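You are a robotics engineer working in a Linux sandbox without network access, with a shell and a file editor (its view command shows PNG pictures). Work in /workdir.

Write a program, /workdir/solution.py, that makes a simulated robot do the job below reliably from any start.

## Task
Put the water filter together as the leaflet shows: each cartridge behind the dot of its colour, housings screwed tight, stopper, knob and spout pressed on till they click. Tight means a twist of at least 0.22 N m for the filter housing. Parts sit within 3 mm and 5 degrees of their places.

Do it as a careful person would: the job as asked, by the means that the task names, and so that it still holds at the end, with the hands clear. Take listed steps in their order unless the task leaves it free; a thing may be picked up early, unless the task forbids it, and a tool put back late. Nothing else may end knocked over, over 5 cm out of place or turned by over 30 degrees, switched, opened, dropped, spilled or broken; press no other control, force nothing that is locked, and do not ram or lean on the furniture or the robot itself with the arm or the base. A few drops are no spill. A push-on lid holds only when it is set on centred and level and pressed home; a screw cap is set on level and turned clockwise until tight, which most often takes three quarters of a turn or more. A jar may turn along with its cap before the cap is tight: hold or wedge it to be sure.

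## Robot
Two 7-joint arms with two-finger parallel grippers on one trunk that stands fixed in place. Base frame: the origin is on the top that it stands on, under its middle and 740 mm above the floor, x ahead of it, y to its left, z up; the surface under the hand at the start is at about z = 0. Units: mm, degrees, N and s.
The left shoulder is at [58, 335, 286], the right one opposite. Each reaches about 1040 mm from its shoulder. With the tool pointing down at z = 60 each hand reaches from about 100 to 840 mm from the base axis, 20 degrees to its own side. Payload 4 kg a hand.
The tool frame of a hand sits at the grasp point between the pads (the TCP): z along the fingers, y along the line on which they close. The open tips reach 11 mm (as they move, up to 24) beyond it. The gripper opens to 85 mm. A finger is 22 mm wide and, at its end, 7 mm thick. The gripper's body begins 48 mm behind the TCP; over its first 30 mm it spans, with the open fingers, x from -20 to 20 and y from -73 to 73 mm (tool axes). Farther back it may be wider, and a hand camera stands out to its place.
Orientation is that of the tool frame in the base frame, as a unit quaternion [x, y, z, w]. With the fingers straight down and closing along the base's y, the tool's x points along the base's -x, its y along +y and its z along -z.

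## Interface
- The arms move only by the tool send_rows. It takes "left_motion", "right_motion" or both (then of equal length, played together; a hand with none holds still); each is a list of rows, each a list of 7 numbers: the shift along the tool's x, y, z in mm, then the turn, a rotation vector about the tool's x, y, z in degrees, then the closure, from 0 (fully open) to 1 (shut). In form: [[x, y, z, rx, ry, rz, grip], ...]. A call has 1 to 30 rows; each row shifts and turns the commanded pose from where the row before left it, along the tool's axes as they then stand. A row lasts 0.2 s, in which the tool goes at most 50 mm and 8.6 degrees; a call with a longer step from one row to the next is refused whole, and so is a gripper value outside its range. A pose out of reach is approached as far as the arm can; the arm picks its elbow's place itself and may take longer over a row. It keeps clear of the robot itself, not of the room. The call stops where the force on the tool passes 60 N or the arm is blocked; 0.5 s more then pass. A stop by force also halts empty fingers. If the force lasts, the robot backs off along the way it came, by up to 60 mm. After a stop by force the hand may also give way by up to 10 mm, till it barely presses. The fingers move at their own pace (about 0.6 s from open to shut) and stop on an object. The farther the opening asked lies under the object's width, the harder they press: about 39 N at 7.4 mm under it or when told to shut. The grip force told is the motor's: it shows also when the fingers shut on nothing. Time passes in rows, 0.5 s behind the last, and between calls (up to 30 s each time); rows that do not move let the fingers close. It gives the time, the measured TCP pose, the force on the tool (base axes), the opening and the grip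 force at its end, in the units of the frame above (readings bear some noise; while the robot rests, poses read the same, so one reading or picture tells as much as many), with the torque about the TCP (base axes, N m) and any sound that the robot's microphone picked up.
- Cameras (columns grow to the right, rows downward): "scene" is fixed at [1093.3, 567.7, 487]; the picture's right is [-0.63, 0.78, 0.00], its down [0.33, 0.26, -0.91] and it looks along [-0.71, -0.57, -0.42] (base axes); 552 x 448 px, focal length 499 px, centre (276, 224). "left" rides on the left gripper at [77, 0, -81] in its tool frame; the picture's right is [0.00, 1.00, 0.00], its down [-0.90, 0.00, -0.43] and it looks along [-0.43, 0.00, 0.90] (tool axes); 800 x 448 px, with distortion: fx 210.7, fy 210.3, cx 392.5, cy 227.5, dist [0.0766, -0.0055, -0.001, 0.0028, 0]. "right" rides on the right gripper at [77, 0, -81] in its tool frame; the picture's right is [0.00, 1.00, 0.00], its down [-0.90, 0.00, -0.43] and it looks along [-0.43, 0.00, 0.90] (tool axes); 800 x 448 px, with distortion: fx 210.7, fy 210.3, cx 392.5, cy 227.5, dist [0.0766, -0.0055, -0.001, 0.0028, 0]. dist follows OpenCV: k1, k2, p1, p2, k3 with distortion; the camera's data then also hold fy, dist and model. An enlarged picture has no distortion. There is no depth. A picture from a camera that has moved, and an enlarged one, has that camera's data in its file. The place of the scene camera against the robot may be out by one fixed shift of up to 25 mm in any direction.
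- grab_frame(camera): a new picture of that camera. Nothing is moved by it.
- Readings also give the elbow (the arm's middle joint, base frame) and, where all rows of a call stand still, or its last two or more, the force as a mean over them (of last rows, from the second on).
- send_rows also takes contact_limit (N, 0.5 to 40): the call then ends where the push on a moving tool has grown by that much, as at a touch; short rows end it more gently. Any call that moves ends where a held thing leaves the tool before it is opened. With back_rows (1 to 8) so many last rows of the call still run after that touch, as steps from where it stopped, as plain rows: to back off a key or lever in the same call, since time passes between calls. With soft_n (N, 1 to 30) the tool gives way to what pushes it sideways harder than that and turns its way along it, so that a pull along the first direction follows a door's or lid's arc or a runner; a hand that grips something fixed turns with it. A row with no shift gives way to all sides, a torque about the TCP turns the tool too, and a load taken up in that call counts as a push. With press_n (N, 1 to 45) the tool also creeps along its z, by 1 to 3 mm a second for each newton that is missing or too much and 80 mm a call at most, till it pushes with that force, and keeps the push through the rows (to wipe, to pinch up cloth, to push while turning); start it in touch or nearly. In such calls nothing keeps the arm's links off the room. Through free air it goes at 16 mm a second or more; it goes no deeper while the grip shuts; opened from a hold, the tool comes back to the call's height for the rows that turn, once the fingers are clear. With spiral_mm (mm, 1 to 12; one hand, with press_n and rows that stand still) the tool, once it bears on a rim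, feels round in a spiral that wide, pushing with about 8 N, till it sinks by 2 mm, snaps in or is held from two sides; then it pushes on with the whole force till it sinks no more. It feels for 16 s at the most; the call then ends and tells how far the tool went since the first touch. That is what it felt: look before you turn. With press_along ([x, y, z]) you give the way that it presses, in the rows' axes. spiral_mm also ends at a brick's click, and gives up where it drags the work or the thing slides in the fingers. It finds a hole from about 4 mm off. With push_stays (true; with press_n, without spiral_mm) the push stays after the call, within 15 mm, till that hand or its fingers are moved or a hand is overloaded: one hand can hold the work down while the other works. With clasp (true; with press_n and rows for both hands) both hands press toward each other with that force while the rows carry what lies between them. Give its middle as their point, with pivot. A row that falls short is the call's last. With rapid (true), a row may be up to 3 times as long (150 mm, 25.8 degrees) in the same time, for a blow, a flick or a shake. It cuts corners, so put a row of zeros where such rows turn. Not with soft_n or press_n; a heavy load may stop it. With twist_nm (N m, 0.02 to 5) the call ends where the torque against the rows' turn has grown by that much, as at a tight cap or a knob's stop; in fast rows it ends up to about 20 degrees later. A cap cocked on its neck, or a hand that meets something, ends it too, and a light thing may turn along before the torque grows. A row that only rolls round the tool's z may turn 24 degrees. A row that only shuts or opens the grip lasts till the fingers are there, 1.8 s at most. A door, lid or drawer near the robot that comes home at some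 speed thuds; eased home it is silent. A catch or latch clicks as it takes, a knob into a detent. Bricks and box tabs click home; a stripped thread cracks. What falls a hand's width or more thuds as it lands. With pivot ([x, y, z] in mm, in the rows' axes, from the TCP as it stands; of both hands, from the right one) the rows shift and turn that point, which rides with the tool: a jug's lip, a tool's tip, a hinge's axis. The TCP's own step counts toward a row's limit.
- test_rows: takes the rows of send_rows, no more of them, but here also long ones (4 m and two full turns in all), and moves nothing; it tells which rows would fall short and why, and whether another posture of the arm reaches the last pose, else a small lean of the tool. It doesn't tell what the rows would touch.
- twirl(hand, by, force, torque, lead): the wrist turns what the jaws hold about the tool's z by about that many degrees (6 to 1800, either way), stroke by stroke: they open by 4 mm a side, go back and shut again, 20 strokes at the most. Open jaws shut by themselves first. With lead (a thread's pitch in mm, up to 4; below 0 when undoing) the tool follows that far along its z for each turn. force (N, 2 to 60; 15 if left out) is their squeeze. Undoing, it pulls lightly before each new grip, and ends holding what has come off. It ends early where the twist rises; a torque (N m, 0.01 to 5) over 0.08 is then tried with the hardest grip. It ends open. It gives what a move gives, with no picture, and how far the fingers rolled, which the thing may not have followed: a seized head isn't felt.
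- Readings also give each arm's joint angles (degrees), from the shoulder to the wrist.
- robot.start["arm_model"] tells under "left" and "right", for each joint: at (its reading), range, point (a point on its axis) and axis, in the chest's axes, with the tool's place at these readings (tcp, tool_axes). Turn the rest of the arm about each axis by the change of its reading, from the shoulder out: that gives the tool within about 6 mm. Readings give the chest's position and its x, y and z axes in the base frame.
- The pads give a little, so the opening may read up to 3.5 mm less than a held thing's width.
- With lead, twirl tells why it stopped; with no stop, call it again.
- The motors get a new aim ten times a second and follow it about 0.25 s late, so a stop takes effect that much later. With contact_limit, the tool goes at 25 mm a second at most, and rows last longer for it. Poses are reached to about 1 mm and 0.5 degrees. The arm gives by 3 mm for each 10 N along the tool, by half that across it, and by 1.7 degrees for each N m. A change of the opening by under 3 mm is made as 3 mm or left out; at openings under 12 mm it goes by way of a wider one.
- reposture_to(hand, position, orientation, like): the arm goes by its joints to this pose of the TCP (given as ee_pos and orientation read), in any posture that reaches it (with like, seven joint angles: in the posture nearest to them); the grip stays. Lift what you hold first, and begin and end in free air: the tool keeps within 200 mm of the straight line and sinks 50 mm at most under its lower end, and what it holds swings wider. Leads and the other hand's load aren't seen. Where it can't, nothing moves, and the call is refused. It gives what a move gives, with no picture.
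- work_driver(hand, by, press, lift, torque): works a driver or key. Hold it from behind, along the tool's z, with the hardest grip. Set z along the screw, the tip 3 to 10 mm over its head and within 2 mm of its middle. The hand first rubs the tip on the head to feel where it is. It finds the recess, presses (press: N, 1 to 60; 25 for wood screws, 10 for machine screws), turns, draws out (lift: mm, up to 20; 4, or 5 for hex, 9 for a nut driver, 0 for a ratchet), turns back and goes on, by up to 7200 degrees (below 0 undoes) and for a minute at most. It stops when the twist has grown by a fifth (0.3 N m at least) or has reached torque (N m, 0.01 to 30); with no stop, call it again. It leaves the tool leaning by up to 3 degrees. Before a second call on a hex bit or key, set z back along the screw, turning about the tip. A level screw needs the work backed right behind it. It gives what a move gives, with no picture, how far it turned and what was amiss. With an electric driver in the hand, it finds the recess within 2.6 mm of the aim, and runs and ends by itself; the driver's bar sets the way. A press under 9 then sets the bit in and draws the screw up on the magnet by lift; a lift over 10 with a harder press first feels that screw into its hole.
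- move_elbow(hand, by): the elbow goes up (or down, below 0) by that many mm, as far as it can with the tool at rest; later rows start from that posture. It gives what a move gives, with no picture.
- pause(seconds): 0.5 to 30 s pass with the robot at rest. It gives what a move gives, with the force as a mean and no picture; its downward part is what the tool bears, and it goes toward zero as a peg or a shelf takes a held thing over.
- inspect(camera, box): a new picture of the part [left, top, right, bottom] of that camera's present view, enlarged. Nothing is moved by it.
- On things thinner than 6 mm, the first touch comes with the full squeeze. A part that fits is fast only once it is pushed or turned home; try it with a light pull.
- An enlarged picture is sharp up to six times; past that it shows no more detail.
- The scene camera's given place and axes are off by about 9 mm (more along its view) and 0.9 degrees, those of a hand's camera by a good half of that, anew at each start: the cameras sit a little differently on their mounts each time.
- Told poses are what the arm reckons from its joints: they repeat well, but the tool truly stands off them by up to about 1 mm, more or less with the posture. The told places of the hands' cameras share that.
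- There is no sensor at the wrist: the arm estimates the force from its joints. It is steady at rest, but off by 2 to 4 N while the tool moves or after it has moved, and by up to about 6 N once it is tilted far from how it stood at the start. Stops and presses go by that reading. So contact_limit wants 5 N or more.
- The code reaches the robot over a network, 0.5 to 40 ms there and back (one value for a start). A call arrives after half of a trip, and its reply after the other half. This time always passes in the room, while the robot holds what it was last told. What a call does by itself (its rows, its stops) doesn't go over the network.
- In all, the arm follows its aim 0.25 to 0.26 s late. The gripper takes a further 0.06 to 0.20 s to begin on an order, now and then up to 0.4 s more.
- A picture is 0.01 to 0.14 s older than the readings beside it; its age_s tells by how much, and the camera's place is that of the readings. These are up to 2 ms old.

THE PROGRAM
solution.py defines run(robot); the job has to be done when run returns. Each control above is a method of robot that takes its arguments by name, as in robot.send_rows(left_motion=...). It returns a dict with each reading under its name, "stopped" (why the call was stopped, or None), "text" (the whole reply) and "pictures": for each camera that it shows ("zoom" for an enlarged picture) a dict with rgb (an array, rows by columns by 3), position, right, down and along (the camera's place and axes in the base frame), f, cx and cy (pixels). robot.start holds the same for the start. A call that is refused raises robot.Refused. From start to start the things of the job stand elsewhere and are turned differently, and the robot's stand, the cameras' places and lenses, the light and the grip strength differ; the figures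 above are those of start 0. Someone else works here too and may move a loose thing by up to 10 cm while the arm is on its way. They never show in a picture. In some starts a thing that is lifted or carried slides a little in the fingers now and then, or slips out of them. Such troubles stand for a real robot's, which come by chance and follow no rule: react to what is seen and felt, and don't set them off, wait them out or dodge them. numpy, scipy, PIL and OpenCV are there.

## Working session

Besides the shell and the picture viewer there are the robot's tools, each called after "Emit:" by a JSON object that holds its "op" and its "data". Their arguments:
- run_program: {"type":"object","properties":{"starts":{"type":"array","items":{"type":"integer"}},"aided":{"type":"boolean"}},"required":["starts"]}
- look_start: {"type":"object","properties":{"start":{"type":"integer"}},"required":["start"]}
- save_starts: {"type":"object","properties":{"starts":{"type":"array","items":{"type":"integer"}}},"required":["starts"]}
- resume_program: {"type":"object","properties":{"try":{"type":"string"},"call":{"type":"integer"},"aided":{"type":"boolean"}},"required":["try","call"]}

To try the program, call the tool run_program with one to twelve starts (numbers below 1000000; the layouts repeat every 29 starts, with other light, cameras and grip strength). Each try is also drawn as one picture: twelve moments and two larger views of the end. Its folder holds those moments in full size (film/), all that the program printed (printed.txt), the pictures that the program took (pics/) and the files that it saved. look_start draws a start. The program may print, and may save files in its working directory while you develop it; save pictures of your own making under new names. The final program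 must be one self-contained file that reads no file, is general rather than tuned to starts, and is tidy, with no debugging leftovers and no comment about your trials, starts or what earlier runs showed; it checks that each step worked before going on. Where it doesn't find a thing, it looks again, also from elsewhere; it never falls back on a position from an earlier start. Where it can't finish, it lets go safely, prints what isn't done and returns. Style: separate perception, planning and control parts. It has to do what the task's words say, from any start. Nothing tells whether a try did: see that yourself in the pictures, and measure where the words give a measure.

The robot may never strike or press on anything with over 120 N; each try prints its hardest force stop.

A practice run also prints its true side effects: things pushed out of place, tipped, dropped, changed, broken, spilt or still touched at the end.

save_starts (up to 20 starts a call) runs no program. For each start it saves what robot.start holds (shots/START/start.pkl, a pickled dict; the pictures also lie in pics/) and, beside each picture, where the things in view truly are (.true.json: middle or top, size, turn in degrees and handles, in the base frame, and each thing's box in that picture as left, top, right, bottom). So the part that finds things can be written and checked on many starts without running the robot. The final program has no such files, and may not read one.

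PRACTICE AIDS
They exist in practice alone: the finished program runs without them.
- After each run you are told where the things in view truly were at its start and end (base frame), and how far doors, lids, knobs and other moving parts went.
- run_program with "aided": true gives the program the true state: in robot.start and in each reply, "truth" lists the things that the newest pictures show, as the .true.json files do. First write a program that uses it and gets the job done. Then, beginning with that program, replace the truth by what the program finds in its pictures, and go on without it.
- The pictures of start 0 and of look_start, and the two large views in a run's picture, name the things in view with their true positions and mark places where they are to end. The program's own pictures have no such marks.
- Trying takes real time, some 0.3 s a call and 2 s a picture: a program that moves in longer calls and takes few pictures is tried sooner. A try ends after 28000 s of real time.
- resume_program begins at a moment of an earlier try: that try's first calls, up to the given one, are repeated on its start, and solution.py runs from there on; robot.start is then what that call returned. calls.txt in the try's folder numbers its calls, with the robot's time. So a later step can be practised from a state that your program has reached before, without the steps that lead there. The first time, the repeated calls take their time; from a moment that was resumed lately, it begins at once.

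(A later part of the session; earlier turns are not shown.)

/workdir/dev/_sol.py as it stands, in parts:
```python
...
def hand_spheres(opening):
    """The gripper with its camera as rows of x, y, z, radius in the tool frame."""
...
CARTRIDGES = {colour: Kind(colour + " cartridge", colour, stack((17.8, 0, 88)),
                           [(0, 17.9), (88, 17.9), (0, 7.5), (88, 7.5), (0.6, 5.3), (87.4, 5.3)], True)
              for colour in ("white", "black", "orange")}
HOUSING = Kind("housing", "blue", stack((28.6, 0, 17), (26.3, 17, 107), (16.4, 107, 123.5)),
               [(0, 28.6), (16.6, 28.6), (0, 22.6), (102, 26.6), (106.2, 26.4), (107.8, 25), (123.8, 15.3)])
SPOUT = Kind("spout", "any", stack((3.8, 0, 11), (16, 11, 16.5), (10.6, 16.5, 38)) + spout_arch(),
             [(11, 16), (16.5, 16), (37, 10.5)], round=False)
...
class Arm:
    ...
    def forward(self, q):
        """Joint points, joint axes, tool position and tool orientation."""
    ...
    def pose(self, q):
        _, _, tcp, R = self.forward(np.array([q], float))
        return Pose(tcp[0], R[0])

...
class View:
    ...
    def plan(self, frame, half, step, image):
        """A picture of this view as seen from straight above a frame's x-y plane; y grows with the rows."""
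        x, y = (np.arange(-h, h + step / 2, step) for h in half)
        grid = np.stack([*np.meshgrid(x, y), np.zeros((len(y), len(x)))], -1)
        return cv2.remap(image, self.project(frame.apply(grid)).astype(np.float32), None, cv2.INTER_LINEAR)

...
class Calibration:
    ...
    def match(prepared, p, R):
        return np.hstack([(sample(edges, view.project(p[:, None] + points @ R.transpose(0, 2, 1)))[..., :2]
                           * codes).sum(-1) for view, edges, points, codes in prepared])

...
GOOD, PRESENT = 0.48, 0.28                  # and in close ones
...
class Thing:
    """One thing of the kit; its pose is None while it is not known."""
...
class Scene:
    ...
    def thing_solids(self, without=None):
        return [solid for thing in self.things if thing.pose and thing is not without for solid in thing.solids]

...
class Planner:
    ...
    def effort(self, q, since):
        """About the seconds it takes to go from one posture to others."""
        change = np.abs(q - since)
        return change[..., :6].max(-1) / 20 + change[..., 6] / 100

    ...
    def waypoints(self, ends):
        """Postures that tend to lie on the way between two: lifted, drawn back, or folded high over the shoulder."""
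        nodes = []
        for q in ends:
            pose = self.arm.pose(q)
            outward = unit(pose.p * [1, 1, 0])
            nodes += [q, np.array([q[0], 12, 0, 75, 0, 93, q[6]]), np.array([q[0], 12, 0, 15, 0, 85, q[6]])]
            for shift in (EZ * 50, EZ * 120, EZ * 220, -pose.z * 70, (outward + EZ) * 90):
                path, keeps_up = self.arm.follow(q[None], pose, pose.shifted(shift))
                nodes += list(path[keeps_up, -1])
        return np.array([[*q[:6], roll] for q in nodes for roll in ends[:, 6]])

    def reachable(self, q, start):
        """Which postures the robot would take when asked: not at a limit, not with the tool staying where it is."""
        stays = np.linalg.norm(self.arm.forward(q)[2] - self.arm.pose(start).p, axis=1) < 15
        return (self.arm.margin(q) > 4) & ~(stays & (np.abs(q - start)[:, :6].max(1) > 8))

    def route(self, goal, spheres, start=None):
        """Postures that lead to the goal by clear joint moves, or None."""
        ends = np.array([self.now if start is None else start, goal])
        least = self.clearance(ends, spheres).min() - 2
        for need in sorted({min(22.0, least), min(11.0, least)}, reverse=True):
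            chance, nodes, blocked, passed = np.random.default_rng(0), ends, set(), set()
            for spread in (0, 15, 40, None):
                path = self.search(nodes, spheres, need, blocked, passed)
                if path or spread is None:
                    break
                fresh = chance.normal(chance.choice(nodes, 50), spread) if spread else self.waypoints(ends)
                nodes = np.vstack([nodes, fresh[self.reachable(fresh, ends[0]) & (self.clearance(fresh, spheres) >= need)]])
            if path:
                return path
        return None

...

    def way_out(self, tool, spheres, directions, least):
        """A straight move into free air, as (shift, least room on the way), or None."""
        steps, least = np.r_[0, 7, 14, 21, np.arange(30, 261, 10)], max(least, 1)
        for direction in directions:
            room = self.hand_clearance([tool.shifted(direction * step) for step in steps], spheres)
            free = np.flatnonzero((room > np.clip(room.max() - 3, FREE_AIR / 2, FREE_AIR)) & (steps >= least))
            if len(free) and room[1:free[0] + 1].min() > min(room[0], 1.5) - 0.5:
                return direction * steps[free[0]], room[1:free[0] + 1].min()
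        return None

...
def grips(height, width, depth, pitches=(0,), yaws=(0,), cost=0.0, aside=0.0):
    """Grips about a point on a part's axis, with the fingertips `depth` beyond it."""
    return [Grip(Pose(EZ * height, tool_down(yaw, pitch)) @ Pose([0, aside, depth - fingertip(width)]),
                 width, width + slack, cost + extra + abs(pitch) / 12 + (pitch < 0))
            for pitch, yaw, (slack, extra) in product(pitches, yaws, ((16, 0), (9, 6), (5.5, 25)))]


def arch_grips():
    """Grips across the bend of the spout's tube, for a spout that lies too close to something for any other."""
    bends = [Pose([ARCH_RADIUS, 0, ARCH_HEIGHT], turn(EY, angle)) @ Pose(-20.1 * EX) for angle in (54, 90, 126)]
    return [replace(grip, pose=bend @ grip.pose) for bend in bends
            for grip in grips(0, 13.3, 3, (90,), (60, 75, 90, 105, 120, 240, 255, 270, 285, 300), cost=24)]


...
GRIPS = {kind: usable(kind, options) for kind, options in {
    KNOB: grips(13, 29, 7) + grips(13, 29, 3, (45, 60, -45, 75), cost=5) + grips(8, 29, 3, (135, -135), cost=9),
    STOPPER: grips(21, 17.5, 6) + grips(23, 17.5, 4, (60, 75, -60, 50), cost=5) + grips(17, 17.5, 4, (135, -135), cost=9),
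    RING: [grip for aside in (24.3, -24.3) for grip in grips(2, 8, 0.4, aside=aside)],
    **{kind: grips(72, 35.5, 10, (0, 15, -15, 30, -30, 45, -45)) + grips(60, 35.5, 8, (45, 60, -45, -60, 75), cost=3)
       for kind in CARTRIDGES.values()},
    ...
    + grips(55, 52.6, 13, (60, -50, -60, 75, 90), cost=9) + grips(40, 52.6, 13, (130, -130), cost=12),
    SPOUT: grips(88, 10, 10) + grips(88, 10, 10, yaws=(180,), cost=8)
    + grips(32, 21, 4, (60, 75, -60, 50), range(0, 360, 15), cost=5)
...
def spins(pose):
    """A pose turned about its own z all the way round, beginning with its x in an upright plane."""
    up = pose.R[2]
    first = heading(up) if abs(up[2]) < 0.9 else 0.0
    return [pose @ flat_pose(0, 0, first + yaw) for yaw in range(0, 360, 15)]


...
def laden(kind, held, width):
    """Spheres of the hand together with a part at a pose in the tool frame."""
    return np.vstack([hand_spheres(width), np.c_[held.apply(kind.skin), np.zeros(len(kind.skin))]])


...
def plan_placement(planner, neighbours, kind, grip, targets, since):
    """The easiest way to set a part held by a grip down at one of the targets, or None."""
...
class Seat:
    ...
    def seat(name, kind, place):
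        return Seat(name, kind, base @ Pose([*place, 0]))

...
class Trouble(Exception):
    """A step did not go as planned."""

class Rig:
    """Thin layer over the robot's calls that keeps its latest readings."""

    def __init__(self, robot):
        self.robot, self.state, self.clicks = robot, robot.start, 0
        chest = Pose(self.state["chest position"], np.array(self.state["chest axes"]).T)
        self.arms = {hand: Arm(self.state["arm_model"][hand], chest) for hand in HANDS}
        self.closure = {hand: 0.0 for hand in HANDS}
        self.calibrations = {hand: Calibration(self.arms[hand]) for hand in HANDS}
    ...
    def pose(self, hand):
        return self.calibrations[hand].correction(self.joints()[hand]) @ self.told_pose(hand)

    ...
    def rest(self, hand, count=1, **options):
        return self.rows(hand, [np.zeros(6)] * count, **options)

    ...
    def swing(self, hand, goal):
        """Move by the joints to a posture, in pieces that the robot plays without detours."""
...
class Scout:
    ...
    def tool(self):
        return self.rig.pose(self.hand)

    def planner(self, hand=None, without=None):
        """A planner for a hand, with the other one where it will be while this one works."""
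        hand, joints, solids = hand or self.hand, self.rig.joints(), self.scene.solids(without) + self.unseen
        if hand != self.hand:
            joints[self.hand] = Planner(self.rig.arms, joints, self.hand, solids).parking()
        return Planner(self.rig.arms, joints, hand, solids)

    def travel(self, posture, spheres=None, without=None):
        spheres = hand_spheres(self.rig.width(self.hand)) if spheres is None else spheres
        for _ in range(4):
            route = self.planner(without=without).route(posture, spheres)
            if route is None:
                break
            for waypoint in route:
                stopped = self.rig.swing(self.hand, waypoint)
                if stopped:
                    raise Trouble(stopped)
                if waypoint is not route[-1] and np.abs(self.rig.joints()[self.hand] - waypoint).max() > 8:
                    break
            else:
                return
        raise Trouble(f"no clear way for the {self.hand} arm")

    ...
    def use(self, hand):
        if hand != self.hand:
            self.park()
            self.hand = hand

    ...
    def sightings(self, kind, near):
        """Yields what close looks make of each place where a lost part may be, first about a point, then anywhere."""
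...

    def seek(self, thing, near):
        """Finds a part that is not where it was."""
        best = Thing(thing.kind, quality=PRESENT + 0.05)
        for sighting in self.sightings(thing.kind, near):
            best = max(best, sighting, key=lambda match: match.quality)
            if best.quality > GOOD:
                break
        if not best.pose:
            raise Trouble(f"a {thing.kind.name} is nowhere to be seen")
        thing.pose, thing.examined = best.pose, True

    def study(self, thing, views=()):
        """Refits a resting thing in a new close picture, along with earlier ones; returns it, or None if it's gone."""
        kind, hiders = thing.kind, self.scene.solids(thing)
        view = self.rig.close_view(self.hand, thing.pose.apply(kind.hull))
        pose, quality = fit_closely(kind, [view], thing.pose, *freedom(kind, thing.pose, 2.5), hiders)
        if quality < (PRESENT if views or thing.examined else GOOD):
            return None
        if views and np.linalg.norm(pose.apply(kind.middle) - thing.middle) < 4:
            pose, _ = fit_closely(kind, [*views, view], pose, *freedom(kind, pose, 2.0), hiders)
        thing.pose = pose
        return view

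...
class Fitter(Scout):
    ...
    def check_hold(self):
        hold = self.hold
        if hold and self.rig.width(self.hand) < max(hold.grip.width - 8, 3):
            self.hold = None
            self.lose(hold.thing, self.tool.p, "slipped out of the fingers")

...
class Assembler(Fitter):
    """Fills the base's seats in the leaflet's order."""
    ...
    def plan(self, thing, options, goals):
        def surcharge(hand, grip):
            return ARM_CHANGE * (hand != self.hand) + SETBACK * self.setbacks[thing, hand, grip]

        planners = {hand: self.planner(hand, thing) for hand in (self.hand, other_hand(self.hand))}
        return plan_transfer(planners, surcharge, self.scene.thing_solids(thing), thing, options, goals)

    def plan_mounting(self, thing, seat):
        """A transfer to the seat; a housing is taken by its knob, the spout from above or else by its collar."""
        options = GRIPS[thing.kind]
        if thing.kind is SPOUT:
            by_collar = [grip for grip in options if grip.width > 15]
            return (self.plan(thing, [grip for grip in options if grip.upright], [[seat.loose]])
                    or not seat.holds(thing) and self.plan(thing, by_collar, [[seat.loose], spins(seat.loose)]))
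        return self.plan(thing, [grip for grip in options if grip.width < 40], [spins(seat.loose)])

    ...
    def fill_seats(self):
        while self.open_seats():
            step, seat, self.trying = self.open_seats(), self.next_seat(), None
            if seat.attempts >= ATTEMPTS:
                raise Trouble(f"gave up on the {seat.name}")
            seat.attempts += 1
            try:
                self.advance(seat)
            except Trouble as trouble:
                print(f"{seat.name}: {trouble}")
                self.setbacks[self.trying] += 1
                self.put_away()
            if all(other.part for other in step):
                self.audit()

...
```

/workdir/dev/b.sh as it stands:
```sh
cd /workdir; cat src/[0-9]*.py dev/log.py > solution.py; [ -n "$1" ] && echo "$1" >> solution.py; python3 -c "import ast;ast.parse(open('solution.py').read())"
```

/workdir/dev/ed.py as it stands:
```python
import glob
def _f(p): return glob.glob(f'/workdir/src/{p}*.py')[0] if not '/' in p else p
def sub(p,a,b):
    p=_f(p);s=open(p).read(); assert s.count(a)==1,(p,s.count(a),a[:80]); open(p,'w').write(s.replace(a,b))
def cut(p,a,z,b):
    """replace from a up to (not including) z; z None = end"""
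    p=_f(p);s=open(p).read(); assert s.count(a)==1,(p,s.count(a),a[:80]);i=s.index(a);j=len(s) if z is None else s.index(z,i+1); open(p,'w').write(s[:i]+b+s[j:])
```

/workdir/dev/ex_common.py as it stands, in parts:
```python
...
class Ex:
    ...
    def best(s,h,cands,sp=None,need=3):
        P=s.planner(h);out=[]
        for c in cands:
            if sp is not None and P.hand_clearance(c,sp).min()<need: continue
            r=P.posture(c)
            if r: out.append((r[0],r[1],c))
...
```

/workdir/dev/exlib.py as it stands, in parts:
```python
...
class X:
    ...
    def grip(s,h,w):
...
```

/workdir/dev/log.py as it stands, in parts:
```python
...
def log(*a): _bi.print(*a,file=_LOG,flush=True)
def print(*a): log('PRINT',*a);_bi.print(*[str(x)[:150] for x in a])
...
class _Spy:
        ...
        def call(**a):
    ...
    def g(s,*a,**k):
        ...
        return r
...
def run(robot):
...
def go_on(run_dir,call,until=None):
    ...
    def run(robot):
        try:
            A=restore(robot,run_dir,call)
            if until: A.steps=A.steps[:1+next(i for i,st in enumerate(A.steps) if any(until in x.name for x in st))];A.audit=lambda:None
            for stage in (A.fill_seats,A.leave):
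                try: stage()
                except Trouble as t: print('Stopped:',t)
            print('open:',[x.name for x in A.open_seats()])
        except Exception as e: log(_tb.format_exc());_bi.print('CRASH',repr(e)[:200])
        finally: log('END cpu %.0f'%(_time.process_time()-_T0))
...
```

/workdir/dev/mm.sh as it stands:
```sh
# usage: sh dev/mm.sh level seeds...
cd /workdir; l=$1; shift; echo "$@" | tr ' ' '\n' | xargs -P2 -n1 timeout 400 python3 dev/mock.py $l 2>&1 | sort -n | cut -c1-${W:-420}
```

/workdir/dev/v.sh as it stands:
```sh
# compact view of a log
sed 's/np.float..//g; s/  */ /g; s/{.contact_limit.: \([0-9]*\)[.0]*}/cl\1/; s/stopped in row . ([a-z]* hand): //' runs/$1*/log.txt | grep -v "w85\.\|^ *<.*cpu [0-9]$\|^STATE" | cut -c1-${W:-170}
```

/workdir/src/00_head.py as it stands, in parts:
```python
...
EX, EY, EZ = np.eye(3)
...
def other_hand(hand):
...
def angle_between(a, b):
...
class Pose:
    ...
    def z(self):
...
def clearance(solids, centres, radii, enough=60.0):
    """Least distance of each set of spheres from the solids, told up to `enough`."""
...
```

```bash
cd /workdir && python3 - <<'E'
import sys;sys.path.insert(0,'dev')
from ed import *
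cut('32','    **{kind: grips(72','    SPOUT: grips','''    **{kind: grips(72, 35.5, 10, (0, 15, -15, 30, -30, 45, -45)) + side_grips(60, 35.5, 12, (45, 60, -45, -60, 75), 3)
       for kind in CARTRIDGES.values()},
    HOUSING: grips(100, 52.6, 16) + grips(117, 33, 6, cost=7) + grips(119, 33, 4, (15, -15, 30, -30), cost=14)
    + side_grips(82, 52.6, 20, (60, 50, -50, -60, 75, 40, -40, 90), 5)
    + side_grips(55, 52.6, 20, (60, -50, -60, 75, 90), 9) + side_grips(40, 52.6, 20, (130, -130), 12),
''')
sub('32','def arch_grips','''def side_grips(height, width, depth, pitches, cost):
    """Grips across a cylinder; one that reaches far round it holds best."""
    return grips(height, width, depth, pitches, cost=cost) + grips(height, width, 0.65 * depth, pitches, cost=cost + 14)


def arch_grips''')
sub('50','''        return self.plan(thing, [grip for grip in options if grip.width < 40], [spins(seat.loose)])''',
'''        if thing.kind is HOUSING:
            options = [grip for grip in options if grip.pose.z[2] < -0.85]
        return self.plan(thing, options, [spins(seat.loose)])''')
sub('50','a housing is taken by its knob, the spout from above or else by its collar','a housing is taken by its top, the spout from above or else by its collar')
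E
python3 - <<'E'
import sys;sys.path.insert(0,'/workdir/dev')
from dbg import *
for k in (HOUSING,CARTRIDGES['white']):
    print([(round(angle_between(g.pose.z,-EZ)),round(g.cost)) for g in GRIPS[k] if g.opening>g.width+15])
E
grep STATE runs/031_start131/log.txt | tr '\n' ' '; sh dev/b.sh "run=go_on('031_start131',353,'housing')"
```

```text
[(0, 0), (0, 7), (40, 8), (50, 9), (40, 9), (60, 10), (50, 10), (60, 11), (75, 11), (90, 12), (60, 14), (50, 14), (60, 15), (15, 15), (75, 15), (15, 16), (30, 16), (90, 16), (30, 18), (40, 22), (130, 23), (50, 23), (40, 23), (130, 24), (60, 24), (50, 24), (60, 25), (75, 25), (90, 26), (60, 28), (50, 28), (60, 29), (75, 29), (90, 30), (130, 37), (130, 38)]
[(0, 0), (15, 1), (15, 2), (30, 2), (30, 4), (45, 4), (45, 5), (45, 7), (45, 8), (60, 8), (60, 9), (75, 9), (45, 21), (45, 22), (60, 22), (60, 23), (75, 23)]
STATE 59 STATE 93 STATE 125 STATE 158 STATE 187 STATE 222 STATE 249 STATE 276 STATE 310 STATE 337 STATE 353 STATE 374 STATE 394 STATE 422 STATE 439 STATE 456 STATE 484 STATE 516 STATE 543 STATE 549 STATE 578 STATE 579 STATE 580 STATE 581 STATE 610 STATE 629 
```

Emit:
{"op": "resume_program", "data": {"try": "031_start131", "call": 353, "aided": true}}

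```text
start 131: the program ran to its end; ended at 1026 s after 149 calls; force stops 0; side effects: none; picture: runs/037_start131/film.png
truly, at the start (base frame, mm): sealing ring middle [731.0, 113.0, 19.0], turned 177.0 degrees; white cartridge middle [777.0, -55.0, 44.0], turned 155.0 degrees; sealing ring middle [653.0, 117.0, 19.0], turned 177.0 degrees; black cartridge middle [708.0, -82.0, 44.0], turned -100.0 degrees; sealing ring middle [576.0, 120.0, 19.0], turned 177.0 degrees; orange cartridge middle [798.0, 30.0, 44.0], turned 34.0 degrees; filter housing middle [228.0, 42.0, 27.0], turned 114.0 degrees; filter housing middle [239.0, -80.0, 62.0], turned 158.0 degrees; filter housing middle [108.0, -91.0, 27.0], turned -64.0 degrees; filter spout middle [335.0, 104.0, 73.0], turned -147.0 degrees; drain stopper middle [408.0, 152.0, 25.0], turned -147.0 degrees; tap knob middle [500.0, 95.0, 11.0], turned 147.0 degrees; filter leaflet middle [409.0, -283.0, 133.0], turned -169.0 degrees; small block middle [378.0, 133.0, 11.0], turned -147.0 degrees; ribbed board middle [653.0, 117.0, 9.0], turned 177.0 degrees
truly, at the end (base frame, mm): sealing ring middle [435.0, -51.0, 32.0], turned 165.0 degrees; white cartridge middle [615.0, -50.0, 88.0], turned 155.0 degrees; sealing ring middle [616.0, -50.0, 32.0], turned -179.0 degrees; black cartridge middle [525.0, -51.0, 88.0], turned -114.0 degrees; sealing ring middle [525.0, -49.0, 32.0], turned 165.0 degrees; orange cartridge middle [435.0, -50.0, 88.0], turned -55.0 degrees; filter housing middle [435.0, -50.0, 96.0], turned -19.0 degrees; filter housing middle [615.0, -50.0, 96.0], turned -85.0 degrees; filter housing middle [525.0, -50.0, 96.0], turned 79.0 degrees; filter spout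 middle [334.0, 104.0, 73.0], turned -147.0 degrees; drain stopper middle [570.0, 8.0, 34.0], turned -177.0 degrees; tap knob middle [365.0, 1.0, 41.0], turned 147.0 degrees
housing behind the black dot: the housing slipped out of the fingers
open: []
```

```bash
cd /workdir && grep -v "> plan\|plan none" runs/037_start131/log.txt | awk '/> lift/{p=1} /< advance|> seek/{p=0} p||/regrip|PRINT|IDENT/' | cut -c1-215 | sed "s/{'contact_limit': 8.0}//; s/stopped in row//" | head -110
```

```text
 > regrip housing left
  > lift
    #367 645s send l [219.1, 60.9, 42.1] F[1.9, -1.5, 0.4] w52.4     
    #368 646s send l [219.8, 61.2, 67.8] F[-1.1, 0.7, -0.6] w52.4     
  < lift True cpu 0
  > carry
    #369 648s repo l [219.9, 61.0, 187.9] F[0.6, 0.4, 0.5] w52.4    [38, 15, -43, 121, 31, 54, 143] 
    #370 651s repo l [157.2, 182.1, 137.3] F[1.1, 2.0, -1.5] w52.4    [3, 40, -46, 121, 7, 66, 142] 
    #371 653s repo l [160.6, 164.9, 242.3] F[2.4, 1.1, -1.2] w52.4    [-32, 66, -50, 120, -17, 78, 143] 
    #372 654s repo l [160.4, 165.0, 122.0] F[1.4, -0.8, -2.3] w52.4    [-28, 81, -40, 114, -7, 71, 143] 
    #373 655s send l [160.7, 165.0, 122.4] F[1.4, -0.7, -2.3] w52.4     
  > lower
   fit004 housing v1 q0.68 d[-0.   0.4  0.2] r[-0. -0. -0.] err[-0.4  0.7  0.1] tilt 0/0
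   fit005 housing v1 q0.68 d[-0.   0.4  0.2] r[-0. -0. -0.] err[-0.4  0.7  0.1] tilt 0/0
    #375 656s send l [160.6, 165.0, 122.4] F[1.4, -0.8, -2.3] w52.4     
    #376 658s send l [160.9, 163.9, 101.7] F[2.5, -0.2, -1.4] w52.4     
    #377 659s send l [160.2, 164.7, 87.9] F[0.1, 0.0, -1.2] w52.4     
    #378 661s send l [160.9, 164.8, 82.6] F[2.9, 0.7, 0.3] w52.4   6 (left hand): TOUCH   
  > let_go
    #379 662s send l [160.9, 164.8, 82.5] F[2.6, 0.5, -0.4] w61.9     
    #380 663s send l [172.1, 170.9, 82.6] F[0.9, 0.2, -0.9] w61.9     
    #381 664s send l [221.8, 200.3, 82.4] F[1.1, 2.5, -0.3] w61.9     
 > lift
    #398 693s send r [160.0, 163.4, 119.5] F[1.3, 1.0, -1.2] w52.4     
    #399 694s send r [160.4, 164.0, 147.0] F[0.9, 0.3, -1.6] w52.4     
 < lift True cpu 0
 > carry
    #400 698s repo r [241.6, 27.4, 404.6] F[2.3, 0.4, -0.8] w52.4    [63, 12, 0, 75, 0, 93, 102] 
    #401 700s repo r [435.0, -50.1, 264.9] F[1.8, 0.4, 0.2] w52.4    [37, 24, 0, 84, 0, 72, 99] 
    #402 700s send r [434.7, -50.5, 266.8] F[1.6, 0.6, -0.2] w52.4     
 > lower
   fit009 housing v1 q0.68 d[ 0.   0.1 -4.7] r[-0. -0. -0.] err[ 0.5 -0.1 -0.2] tilt 0/1
   fit010 housing v1 q0.68 d[ 0.   0.1 -4.7] r[-0. -0. -0.] err[ 0.5 -0.1 -0.2] tilt 0/1
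    #404 702s send r [434.5, -50.2, 270.1] F[1.9, 0.8, -1.0] w52.4     
    #405 703s send r [434.5, -50.4, 263.1] F[1.3, 1.0, -0.2] w52.4     
    #406 704s send r [434.3, -50.4, 248.9] F[1.9, -0.1, 0.3] w52.4     
    #407 708s send r [433.0, -50.8, 169.1] F[1.1, -0.7, 1.0] w52.4     
    #408 709s send r [434.5, -50.3, 158.9] F[1.4, -0.7, -1.6] w52.4     
    #409 711s send r [434.8, -50.9, 150.4] F[0.8, 0.7, 0.6] w52.4   7 (right hand): TOUCH   
 > screw_tight
    #410 770s twir r [434.4, -50.7, 144.8] F[1.7, -0.5, 0.6] w65.3 {'by': 1000, 'force': 40, 'torque': 0.45, 'lead': 3.0} the twist at the wrist rose to the torque asked for {'fingers rolled': 709.0, 'strokes': 6}  
 > let_go
    #411 771s send r [433.8, -50.7, 156.7] F[1.8, -1.1, 0.3] w65.3     
    #412 772s send r [434.5, -50.6, 215.6] F[1.5, -0.2, 0.2] w65.3     
 > sits_home housing housing behind the orange dot
   fit011 housing v1 q0.71 d[-0.7 -0.2 -0.2] r[ 0.1  0.  -0. ] err[-0.7 -0.4 -0.3] tilt 0/0
 < sits_home True cpu 0
 > regrip housing left
  > lift
    #429 807s send l [116.5, -108.0, 41.3] F[1.1, -1.8, -0.7] w50.0     
    #430 808s send l [116.7, -108.6, 128.8] F[0.9, -0.4, 0.4] w7.5   5 (left hand): the held thing left the tool   
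PRINT housing behind the black dot: the housing slipped out of the fingers
> put_away
 > back_off
    #431 812s send l [132.5, -141.9, 189.0] F[0.5, 0.6, -0.1] w0.0 {'contact_limit': 20}    
STATE 431
> advance housing behind the black dot
   IDENT housing q0.68 [149.4 -31.9  27.8] err[-0.6  1.1 -0.2] tilt 92/91
 > regrip housing left
  > lift
    #456 878s send l [157.5, -49.5, 42.1] F[0.2, 0.8, -2.3] w51.3     
    #457 879s send l [158.1, -50.7, 127.7] F[0.5, 0.3, -1.2] w51.3     
  < lift True cpu 0
  > carry
    #458 882s repo l [159.8, 163.4, 123.1] F[-0.6, -1.5, 0.2] w51.3    [92, 55, 38, 106, -9, 87, -8] 
    #459 890s repo l [159.9, 163.6, 122.3] F[2.0, -0.8, -0.7] w50.7    [92, 55, 38, 106, -9, 87, -150] 
    #460 890s send l [159.9, 163.9, 123.2] F[2.4, -1.0, -1.0] w50.7     
  > lower
   fit021 housing v1 q0.36 d[-0.  -0.   2.6] r[ 0. -0.  0.] err[-0.4 -0.7  1. ] tilt 0/0
   fit022 housing v1 q0.36 d[-0.  -0.   2.7] r[ 0. -0. -0.] err[-0.4 -0.8  1. ] tilt 0/0
    #462 891s send l [160.0, 163.7, 120.2] F[1.2, -0.8, -1.0] w50.7     
    #463 893s send l [160.1, 164.7, 99.4] F[2.0, -0.4, 0.7] w50.7     
    #464 894s send l [160.0, 164.1, 85.6] F[0.3, -1.9, -0.3] w50.7     
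    #465 896s send l [159.6, 164.1, 81.3] F[0.6, -0.9, 2.2] w50.7   5 (left hand): TOUCH   
  > let_go
    #466 896s send l [159.7, 164.1, 81.3] F[0.6, -0.6, 2.2] w61.9     
    #467 898s send l [162.5, 154.0, 87.5] F[0.8, -0.9, -0.2] w61.9     
    #468 899s send l [175.1, 105.1, 116.3] F[0.5, 0.4, -0.7] w61.9     
 > lift
    #485 929s send r [160.0, 164.1, 119.3] F[1.6, 0.2, 0.7] w52.4     
    #486 930s send r [159.7, 164.7, 145.3] F[1.7, 1.0, -0.4] w52.4     
 < lift True cpu 0
 > carry
    #487 933s repo r [230.1, 33.3, 405.1] F[0.8, 1.2, -0.7] w52.4    [65, 12, 0, 75, 0, 93, -17] 
    #488 935s repo r [525.5, -49.8, 264.7] F[1.2, -1.0, 0.8] w52.4    [33, 34, 4, 67, -2, 79, -14] 
    #489 936s send r [524.4, -50.7, 265.7] F[1.8, -1.4, 1.2] w52.4     
 > lower
   fit026 housing v1 q0.65 d[ 0.1 -0.   0.5] r[ 0. -0. -0.] err[ 0.1 -0.3 -0.2] tilt 0/0
   fit027 housing v1 q0.65 d[ 0.  -0.   0.5] r[-0. -0. -0.] err[ 0.2 -0.3 -0.2] tilt 0/0
    #491 937s send r [525.9, -50.6, 264.9] F[2.1, 0.2, 1.5] w52.4     
    #492 938s send r [524.9, -50.3, 256.4] F[2.2, 0.2, -0.1] w52.4     
    #493 939s send r [525.7, -50.7, 243.1] F[2.1, 1.5, 0.8] w52.4     
    #494 943s send r [525.4, -50.6, 163.1] F[1.2, 0.8, 0.7] w52.4     
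    #495 944s send r [525.0, -50.9, 153.0] F[1.1, 0.7, 0.4] w52.4     
    #496 946s send r [524.8, -50.7, 144.9] F[1.1, 0.4, 1.5] w52.4   7 (right hand): TOUCH   
 > screw_tight
    #497 1015s twir r [525.0, -50.8, 139.2] F[1.7, -0.2, 1.3] w65.3 {'by': 1000, 'force': 40, 'torque': 0.45, 'lead': 3.0} the twist at the wrist rose to the torque asked for {'fingers rolled': 720.0, 'strokes': 7} 
 > let_go
    #498 1016s send r [524.8, -50.6, 151.5] F[2.3, 0.6, 1.2] w65.3     
    #499 1017s send r [525.2, -50.9, 208.9] F[2.6, 0.9, 0.2] w65.3     
 > sits_home housing housing behind the black dot
   fit028 housing v1 q0.71 d[-0.4 -0.1 -0.5] r[0.3 0.  0. ] err[-0.4 -0.2 -0.7] tilt 0/0
 < sits_home True cpu 0
PRINT open: []
```

```bash
cd /workdir && python3 - <<'E'
import sys;sys.path.insert(0,'dev')
from ed import *
cut('31','    def route(self','    def way_out','''    def route(self, goal, spheres, start=None, patience=1):
        """Postures that lead to the goal by clear joint moves, or None; `patience` scales how long it is sought."""
        ends = np.array([self.now if start is None else start, goal])
        least = self.clearance(ends, spheres).min() - 2
        for need in sorted({min(22.0, least), min(11.0, least)}, reverse=True):
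            chance, nodes, blocked, passed = np.random.default_rng(0), ends, set(), set()
            for spread in (0, *(15, 40) * (patience if need <= 11 else 1), None):
                path = self.search(nodes, spheres, need, blocked, passed)
                if path:
                    return path
                if spread is not None:
                    fresh = chance.normal(chance.choice(nodes, 50), spread) if spread else self.waypoints(ends)
                    clear = self.reachable(fresh, ends[0]) & (self.clearance(fresh, spheres) >= need)
                    nodes = np.vstack([nodes, fresh[clear]])
        return None

    def search(self, nodes, spheres, need, blocked, passed):
        """Shortest way from node 0 to node 1, low if the hand is laden; moves are tested once they lie on it."""
        cost = self.effort(nodes[:, None], nodes) + 0.8
        if len(spheres) > len(hand_spheres(0)):
            cost += self.arm.forward(nodes)[2][:, 2].clip(200) / 60 - 3
        for edge in blocked:
            cost[edge] = cost[edge[::-1]] = np.inf
        for _ in range(80):
            _, before = dijkstra(cost, indices=0, return_predecessors=True)
            if before[1] < 0:
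                return None
            way = [1]
            while way[0] != 0:
                way.insert(0, before[way[0]])
            for edge in zip(way, way[1:]):
                if edge not in passed:
                    sweep = self.sweep(*nodes[list(edge)])
                    if any(self.clearance(part, spheres).min() < need for part in (sweep[::6], sweep)):
                        blocked.add(edge)
                        cost[edge] = cost[edge[::-1]] = np.inf
                        break
                    passed.add(edge)
            else:
                return list(nodes[way[1:]])
        return None

''')
sub('31','for shift in (EZ * 50, EZ * 120, EZ * 220,','for shift in (EZ * 50, EZ * 110, EZ * 160, EZ * 220,')
sub('41','.route(posture, spheres)','.route(posture, spheres, patience=6)')
sub('40','''class Rig:''','''class Hopeless(Exception):
    """The job cannot be finished."""


class Rig:''')
cut('41','    def seek(self','    def study(self','''    def seek(self, thing, near):
        """Finds a part that is not where it was."""
        best = Thing(thing.kind, quality=PRESENT + 0.05)
        for _ in range(3):
            for sighting in self.sightings(thing.kind, near):
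                best = max(best, sighting, key=lambda match: match.quality)
                if best.quality > GOOD:
                    break
            if best.pose:
                thing.pose, thing.examined = best.pose, True
                return
            self.use(other_hand(self.hand))
        raise Hopeless(f"a {thing.kind.name} is nowhere to be seen")

''')
sub('50','raise Trouble(f"gave up on','raise Hopeless(f"gave up on')
s=open('dev/log.py').read().replace("except Trouble as t: print('Stopped:',t)","except (Trouble,Hopeless) as t: print('Stopped:',t)")
s+='''
DROPS={}   # practice only: kind name -> list of (which carry, share of the route) at which the fingers open
_carry=Assembler.carry;_NC=Counter()
def _carry2(s,targets):
    h=s.hold;name=h.thing.kind.name.split()[-1];_NC[name]+=1;share=dict(DROPS.get(name,[])).get(_NC[name])
    if share is not None:
        P=s.planner(without=h.thing);pl=plan_placement(P,s.scene.thing_solids(h.thing),h.thing.kind,h.grip,targets,P.now)
        route=pl and P.route(pl.posture,laden(h.thing.kind,h.pose,h.grip.width),patience=6)
        if route:
            way=[P.now,*route];x=min(share*len(route),len(route)-1e-6);i=int(x)
            for q in way[1:i+1]+[way[i]+(x-i)*(way[i+1]-way[i])]*(x-i>.1): s.rig.swing(s.hand,q)
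            log('DROP',name,s.tool.p,s.tool.z.round(1));w=1-(h.grip.width+12)/85
            s.rig.call('send_rows',**{s.hand+'_motion':[[0,0,0,0,0,0,w]]*3});s.rig.rest(s.hand);s.check_hold()
    return _carry(s,targets)
Assembler.carry=_carry2
def random_drops(run,names,count):
    def go(robot):
        r=np.random.default_rng(int(abs(robot.start['left_ee_pos'][2])*1000+SALT))
        for n in r.choice(names,count,replace=False): DROPS[str(n)]=[(int(r.integers(1,4)) if n in('ring','cartridge','housing') else 1,round(float(r.uniform(0,1)),2))]
        print(DROPS);run(robot)
    return go
SALT=0
'''
open('dev/log.py','w').write(s)
E
sh dev/mm.sh 0 58 59 60 61 2>&1 | tail -12
```

```text
58 OK 724s n376 cpu52 housing behind the white dot: the housing is not between the fingers as it should be
59 OK 584s n300 cpu30 invented board; HIT#123 rows hand -3 link 60
60 OK 620s n327 cpu40 
61 OK 602s n329 cpu51 
```

```bash
cd /workdir && cat dev/mm.sh; sed -n 13,200p dev/mock.py | cut -c1-260
```

```text
# usage: sh dev/mm.sh level seeds...
cd /workdir; l=$1; shift; echo "$@" | tr ' ' '\n' | xargs -P2 -n1 timeout 400 python3 dev/mock.py $l 2>&1 | sort -n | cut -c1-${W:-420}
    b=Pose(*pickle.load(open(f,'rb')));yaw=round(heading(b.R[:,0])/45)*45
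    c=min([(500,-35),(450,-35),(550,-35),(378,117),(335,100),(335,0),(335,-100)],key=lambda c:np.hypot(*(b.p[:2]-c)))
    return flat_pose(*(c if np.hypot(*(b.p[:2]-c))<22 else b.p[:2]),yaw)
class Mock:
    Refused=Refused
    def __init__(s,seed,level):
        L=seed%29;s.rng=np.random.default_rng(seed);s.level=level;s.start=st=pickle.load(open(f'shots/{L}/start.pkl','rb'));s.base=base_of(L,st);s.notes=[]
        chest=Pose(st['chest position'],np.array(st['chest axes']).T);s.arms={h:Arm(st['arm_model'][h],chest) for h in HANDS}
        s.q={h:np.array(st[h+'_joint angles']) for h in HANDS};s.w={h:85. for h in HANDS};s.held=None;s.T=[];s.t=0;s.n=0;s.left=dict(move=level,slip=level);s.seats=sum(leaflet_steps(s.base,list(CARTRIDGES)),[])
        for t in sorted(layouts.things(L),key=lambda t:t['tilt']>20):
            k=KN[t['name']];c=np.array(t['centre'])
            if t['tilt']<20 or k is LEAFLET:
                P=Pose(np.zeros(3),turn(EZ,t['yaw']));P=P.shifted(c-truth_centre(k,P));P.p[2]=HOLDERS[k][1] if k in HOLDERS and t['foot_top_z'][0]>5 else 0;s.T.append(Thing(k,P))
            elif seed<58:
                R=fallen(k)[0].R if k is HOUSING else pickle.load(open('dev/o/sp45.pkl' if t['tilt']<97 else 'dev/o/sp41.pkl','rb'))[1]
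                P=resting(k,turn(EZ,t['yaw']-heading(R[:,2 if k is HOUSING else 0]))@R);s.T.append(Thing(k,P.shifted((c-truth_centre(k,P))*[1,1,0])))
            else: s.T.append(x:=Thing(k));s.scatter(x,c,3,fallen(k)[:-1] if k is not SPOUT else fallen(k)[::6]+fallen(k)[1::6],False)
        for k in dict.fromkeys(KIT):
            for _ in range(KIT.count(k)-sum(t.kind is k for t in s.T)):
                s.T.append(x:=Thing(k));s.notes.append('invented '+k.name)
                if k is BOARD: R=[t.pose for t in s.T if t.kind is RING];x.pose=Pose(np.mean([r.p for r in R],0)*[1,1,0],R[0].R)
                else: s.scatter(x,s.base.apply([-250,-100,0]),200,standing(k),False)
    def solids(s,without=None): return [x for t in s.T if t.pose and t is not without and not (s.held and t is s.held[1]) for x in t.solids]
    def scatter(s,t,c,reach,rests,deck=True):
        for i in range(3000):
            a,r=s.rng.random(2);P=Pose(c*[1,1,0]+turn(EZ,360*a)[0]*(reach+i/25)*r**.5)@rests[s.rng.integers(len(rests))];l=s.base.local(P.apply(t.kind.middle))
            if deck and abs(l[0])<150 and abs(l[1])<55: P=P.raised(DECK)
            pts=P.apply(t.kind.skin if t.kind in LEVELS else t.kind.hull)
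            if clearance(room_solids(s.base)[1:]+s.solids(t),pts,0.)>-.6 and -300<l[1]<170 and np.linalg.norm(P.p[:2])>100: t.pose=P;return
    def tool(s,h): return s.arms[h].pose(s.q[h])
    def reply(s,stopped=None,**k):
        s.n+=1;r=dict(stopped=stopped,**k)
        for h in HANDS: T=s.tool(h);r.update({h+'_ee_pos':T.p,h+'_orientation':Rotation.from_matrix(T.R).as_quat(),h+'_joint angles':s.q[h].copy(),h+'_gripper_width':s.w[h],h+'_contact_force':np.zeros(3)})
        if s.held: s.held[1].pose=s.tool(s.held[0])@s.held[2]
        return r
    def check(s,h,Q,what):
        P=Planner(s.arms,s.q,h,room_solids(s.base)+s.solids());sp=hand_spheres(s.w[h]);_,_,p,R=s.arms[h].forward(Q)
        if s.held and what=='swing': sp=laden(s.held[1].kind,s.held[2],s.w[h])
        a=clearance(P.solids,p[:,None]+sp[:,:3]@R.transpose(0,2,1),sp[:,3]).min();b=P.link_clearance(Q).min()+10
        if a<(3 if what=='swing' else -1.5) or b<(0 if s.n else -6): s.notes.append(f'HIT#{s.n} {what} hand {a:.0f} link {b:.0f}')
    def reposture_to(s,hand,position,orientation,like):
        Q=np.linspace(s.q[hand],like,25);s.check(hand,Q,'swing');s.t+=np.abs(Q[-1]-Q[0]).max()/25+1
        if s.held and s.left['slip'] and s.rng.random()<.07:
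            s.left['slip']-=1;_,t,H=s.held;s.held=None;s.w[hand]=0;at=s.arms[hand].pose(Q[s.rng.integers(25)]).p
            s.scatter(t,at,70,fallen(t.kind) or standing(t.kind));s.notes.append(f'slip {t.kind.name} {s.base.local(t.middle).round()}')
        s.q[hand]=np.array(like)
        if not s.held and s.left['move'] and s.ready and s.rng.random()<.08:
            C=[t for t in s.T if t.kind in LEVELS and t.kind not in HOLDERS and not s.seat(t)]
            if C: s.left['move']-=1;t=min(C,key=lambda t:np.linalg.norm(t.middle-s.tool(hand).p));s.scatter(t,t.middle,100,[resting(t.kind,t.pose.R)],False);s.notes.append(f'move {t.kind.name} {s.base.local(t.middle).round()}')
        return s.reply()
    ready=False
    def seat(s,t,P=None):
        P=P or t.pose
        return next((x for x in s.seats if x.kind is t.kind and np.hypot(*(P.apply(t.kind.middle)-x.home.apply(t.kind.middle))[:2])<(3 if t.kind is not SPOUT else 99) and abs(P.z[2])>.99 and np.hypot(*(P.p-x.home.p)[:2])<3),None)
    def blocked(s,h,T,down):
        if s.held:
            t=s.held[1];P=T@s.held[2];x=s.seat(t,P)
            if t.mounted: return not down
            return down and P.apply(t.kind.hull)[:,2].min()<(x.loose.p[2]-.7 if x else -.3)
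        tip=T.apply(EZ*fingertip(s.w[h]))
        return down and any(t.kind is RING and np.hypot(*(tip-t.middle)[:2])<30 and tip[2]<t.middle[2]-(2 if t.middle[2]<10 else 9) or s.w[h]<3 and s.seat(t) and np.hypot(*(tip-t.middle)[:2])<5 and tip[2]<t.pose.apply(t.kind.hull)[:,2].max() for t in s.T)
    def send_rows(s,left_motion=None,right_motion=None,**o):
        h='left' if left_motion else 'right';rows=np.array(left_motion or right_motion);assert len(rows)<=30 and np.linalg.norm(rows[:,:3],axis=1).max()<=50
        T=s.tool(h);Q=[s.q[h]];s.t+=.5+.25*len(rows);w=85*(1-rows[-1,6]);stopped=None
        if 'press_n' in o:
            for t in s.T:
                x=s.seat(t)
                if x and t.kind in(KNOB,STOPPER,SPOUT) and not t.mounted and np.hypot(*(T.p-t.pose.p)[:2])<5 and o['press_n']>20: t.mounted=True;return s.reply(heard='snap')
            return s.reply()
        for r in rows:
            N=T@Pose(r[:3],from_rotvec(r[3:6]))
            if r[:3].any() and 'contact_limit' in o and s.blocked(h,N,N.p[2]<T.p[2]): stopped='the force on the tool changed by as much as was asked';break
            q,e=s.arms[h].settle(Q[-1][None],N.p,N.R,6)
            if e[0]>2 or s.arms[h].margin(q[0])<0: stopped='out of reach';s.notes.append(f'REACH#{s.n}');break
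            T=N;Q.append(q[0])
        T0=s.tool(h);s.q[h]=Q[-1]
        for t in s.T:
            if t.kind is RING and not s.held and 12<s.w[h]<14 and np.linalg.norm(T0.apply(EZ*25)-t.middle)<28:
                d=s.tool(h).p-T0.p;t.pose=t.pose.shifted(d-t.pose.z*(d@t.pose.z))
        if rows[:,:6].any() and not 12<s.w[h]<14: s.check(h,np.array(Q),'rows')
        if s.held and s.held[0]==h:
            if w>s.w[h]+1: s.release(h);s.w[h]=w
        else:
            for t in s.T:
                if t.kind in LEVELS and w<s.w[h]-3:
                    y=np.arange(-s.w[h]/2,s.w[h]/2,.25);m=(clearance(t.solids,T.apply([[[x,v,z] for x in(-8,0,8) for z in(fingertip(s.w[h]/2)-1,21,19,14,5)] for v in y]),0.)<0)
                    if m.any() and np.ptp(y[m])>w: w=np.ptp(y[m]);s.held=(h,t,T.inv()@t.pose);break
            s.w[h]=w
        return s.reply(stopped)
    def release(s,h):
        t=s.held[1];t.pose=s.tool(h)@s.held[2];s.held=None;x=s.seat(t)
        if x: t.pose=t.pose.raised(x.home.p[2]-t.pose.apply(t.kind.hull)[:,2].min())
        if x and t.kind is SPOUT and t.pose.gap(x.home)[1]>5 and t.mounted: s.notes.append('spout askew')
    def twirl(s,hand,**k):
        s.held[1].mounted=True;s.release(hand);s.w[hand]+=8;s.t+=40;return s.reply('the twist at the wrist rose to the torque asked for')
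def near(kind,true,prior):
    P=min(lookalikes(kind,true),key=lambda P:P.gap(prior)[1]) if kind in LEVELS else true
    return P@flat_pose(0,0,heading(P.R.T@prior.R[:,0])) if kind.round else P
KS=list(dict.fromkeys(KIT))
class PK(pickle.Pickler):
    def persistent_id(s,o): return KS.index(o) if isinstance(o,Kind) else None
class UP(pickle.Unpickler):
    def persistent_load(s,i): return KS[i]
def state(name):
    import __main__;__main__.Mock=Mock
    A=UP(open(f'dev/o/st{name}.pkl','rb')).load();install(A.rig.robot);return A
_lose=Fitter.lose
def install(M):
    def match(kind,p,reach): return next((t for t in M.T if t.kind is kind and np.linalg.norm(t.middle-p)<reach),None)
    def find(s,kind,views,area,least=0):
        for x in s.of_kind(kind):
            for t in M.T:
                l=s.base.local(t.middle)[:2]
                if not x.pose and t.kind is kind and (kind is LEAFLET or (area[0]<l).all() and (l<area[1]).all()) and not any(o.pose and np.linalg.norm(o.middle-t.middle)<8 for o in s.of_kind(kind)): x.pose=t.pose;x.quality=.7
        return all(x.pose for x in s.of_kind(kind))
    def review(s,views,without=None):
        moved=False
        for x in s.things:
            if x.pose and x is not without and not x.mounted and any(np.hypot(*(v.p-x.middle)[:2])<200 for v in views) and not match(x.kind,x.middle,6):
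                b=x.pose;x.pose=None;find(s,x.kind,views,s.around(b.p,119));moved|=x.pose is not None;x.pose=x.pose or b
        return moved
    def study(s,thing,views=()):
        t=match(thing.kind,thing.middle,10)
        if t: thing.pose=near(t.kind,t.pose,thing.pose).shifted(M.rng.normal(0,.25,3));return 1
    def calibrate(s):
        s.scene.base=M.base
        for h in HANDS:
            s.use(h);n=len(s.look_about()[0]) if os.environ.get('CAL') else 6
            if n<6: M.notes.append(f'views {h} {n}')
        M.ready=True;return []
    def seek(s,thing,near):
        s.look_at(near*[1,1,0],340,2);t=min((t for t in M.T if t.kind is thing.kind and not any(o.pose and np.linalg.norm(o.middle-t.middle)<8 for o in s.scene.of_kind(t.kind))),key=lambda t:np.linalg.norm(t.middle-near))
        if len(list(s.vantages(t.middle,290,2)))<2: M.notes.append('one side only')
        thing.pose=t.pose
    def lose(s,thing,point,why):
        if 'had to be pushed' in why: t=match(thing.kind,thing.middle,10);t.pose=t.pose.shifted(point-thing.middle-4*unit(point-thing.middle))
        _lose(s,thing,point,why)
    Scout.seek=seek;Fitter.lose=lose;Scene.in_sight=lambda *a:True
    Scene.find=find;Scene.review=review;Scene.is_bare=lambda *a:True;Scout.study=study;Scout.calibrate=calibrate;Scout.find_base=lambda s:M.base
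    Scout.sits_home=lambda s,thing,seat,*a:bool(match(thing.kind,seat.home.apply(thing.kind.middle),3.5));Fitter.study_hold=lambda s,*a,**k:None
    Rig.wide_shot=Rig.close_shot=Rig.wide_view=lambda s,h,*a:M.tool(h);sol.read_dots=lambda *a:list(CARTRIDGES)
_plan=Assembler.plan
def plan(s,thing,*a,**k):
    t=time.process_time();r=_plan(s,thing,*a,**k);t=time.process_time()-t
    if VERB and (t>float(VERB) or not r or r[1].cost>20): print('  plan',thing.kind.name,thing.middle.round(),thing.pose.z.round(1),'->',r and f'{r[0]} cost {r[1].cost:.0f} grip {r[1].grip.pose.p.round()} {r[1].grip.pose.z.round(1)} q{r[1].posture.round()} to 
    if not r and thing.kind.name==os.environ.get('SP') and thing.pose.z[2]>float(os.environ.get('Z',-2)): PK(open(f'dev/o/stsp.pkl','wb')).dump(s);raise SystemExit
    return r
Assembler.plan=plan
_init=Assembler.__init__
def trial(seed,level):
    M=Mock(seed,level);A=[];Assembler.__init__=lambda s,r:(_init(s,r),A.append(s))[0]
    def note(*a):
        text=' '.join(map(str,a))[:110]
        if ' no ' in text and text not in M.notes: PK(open(f'dev/o/st{seed}_{sum(" no " in n for n in set(M.notes))}.pkl','wb')).dump(A[0])
        M.notes.append(text)
    sol.print=note
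    install(M)
    t=time.process_time()
    try: sol.run(M)
    except Exception: M.notes.append('CRASH '+' / '.join(f'{f.name}:{f.lineno}' for f in traceback.extract_tb(sys.exc_info()[2])[-5:])+repr(sys.exc_info()[1])[:150])
    ok=M.notes[-1].startswith('The filter is put')
    N=[n for i,n in enumerate(M.notes) if n not in M.notes[:i] and not n.startswith(('The filter is put','Not done','Stopped: gave'))]
    print(seed,'OK' if ok else 'FAIL',f'{M.t:.0f}s n{M.n} cpu{time.process_time()-t:.0f}','; '.join(N)[:900],flush=True);return M
if __name__=='__main__':
    for seed in sys.argv[2:]: trial(int(seed),int(sys.argv[1]))
```

```bash
cd /workdir && sh dev/b.sh && wc -l solution.py src/*.py && ls runs | tail -5
```

```text
  2457 solution.py
   164 src/00_head.py
    57 src/10_models.py
    74 src/11_kinds.py
   107 src/12_kin.py
   182 src/20_views.py
   100 src/21_base.py
   154 src/22_fit.py
   221 src/23_scene.py
   161 src/31_world.py
   285 src/32_grips.py
   124 src/40_control.py
   196 src/41_looking.py
   266 src/42_handling.py
   192 src/50_job.py
  4740 total
033_start130
034_start130
035_start130
036_start130
037_start131
```

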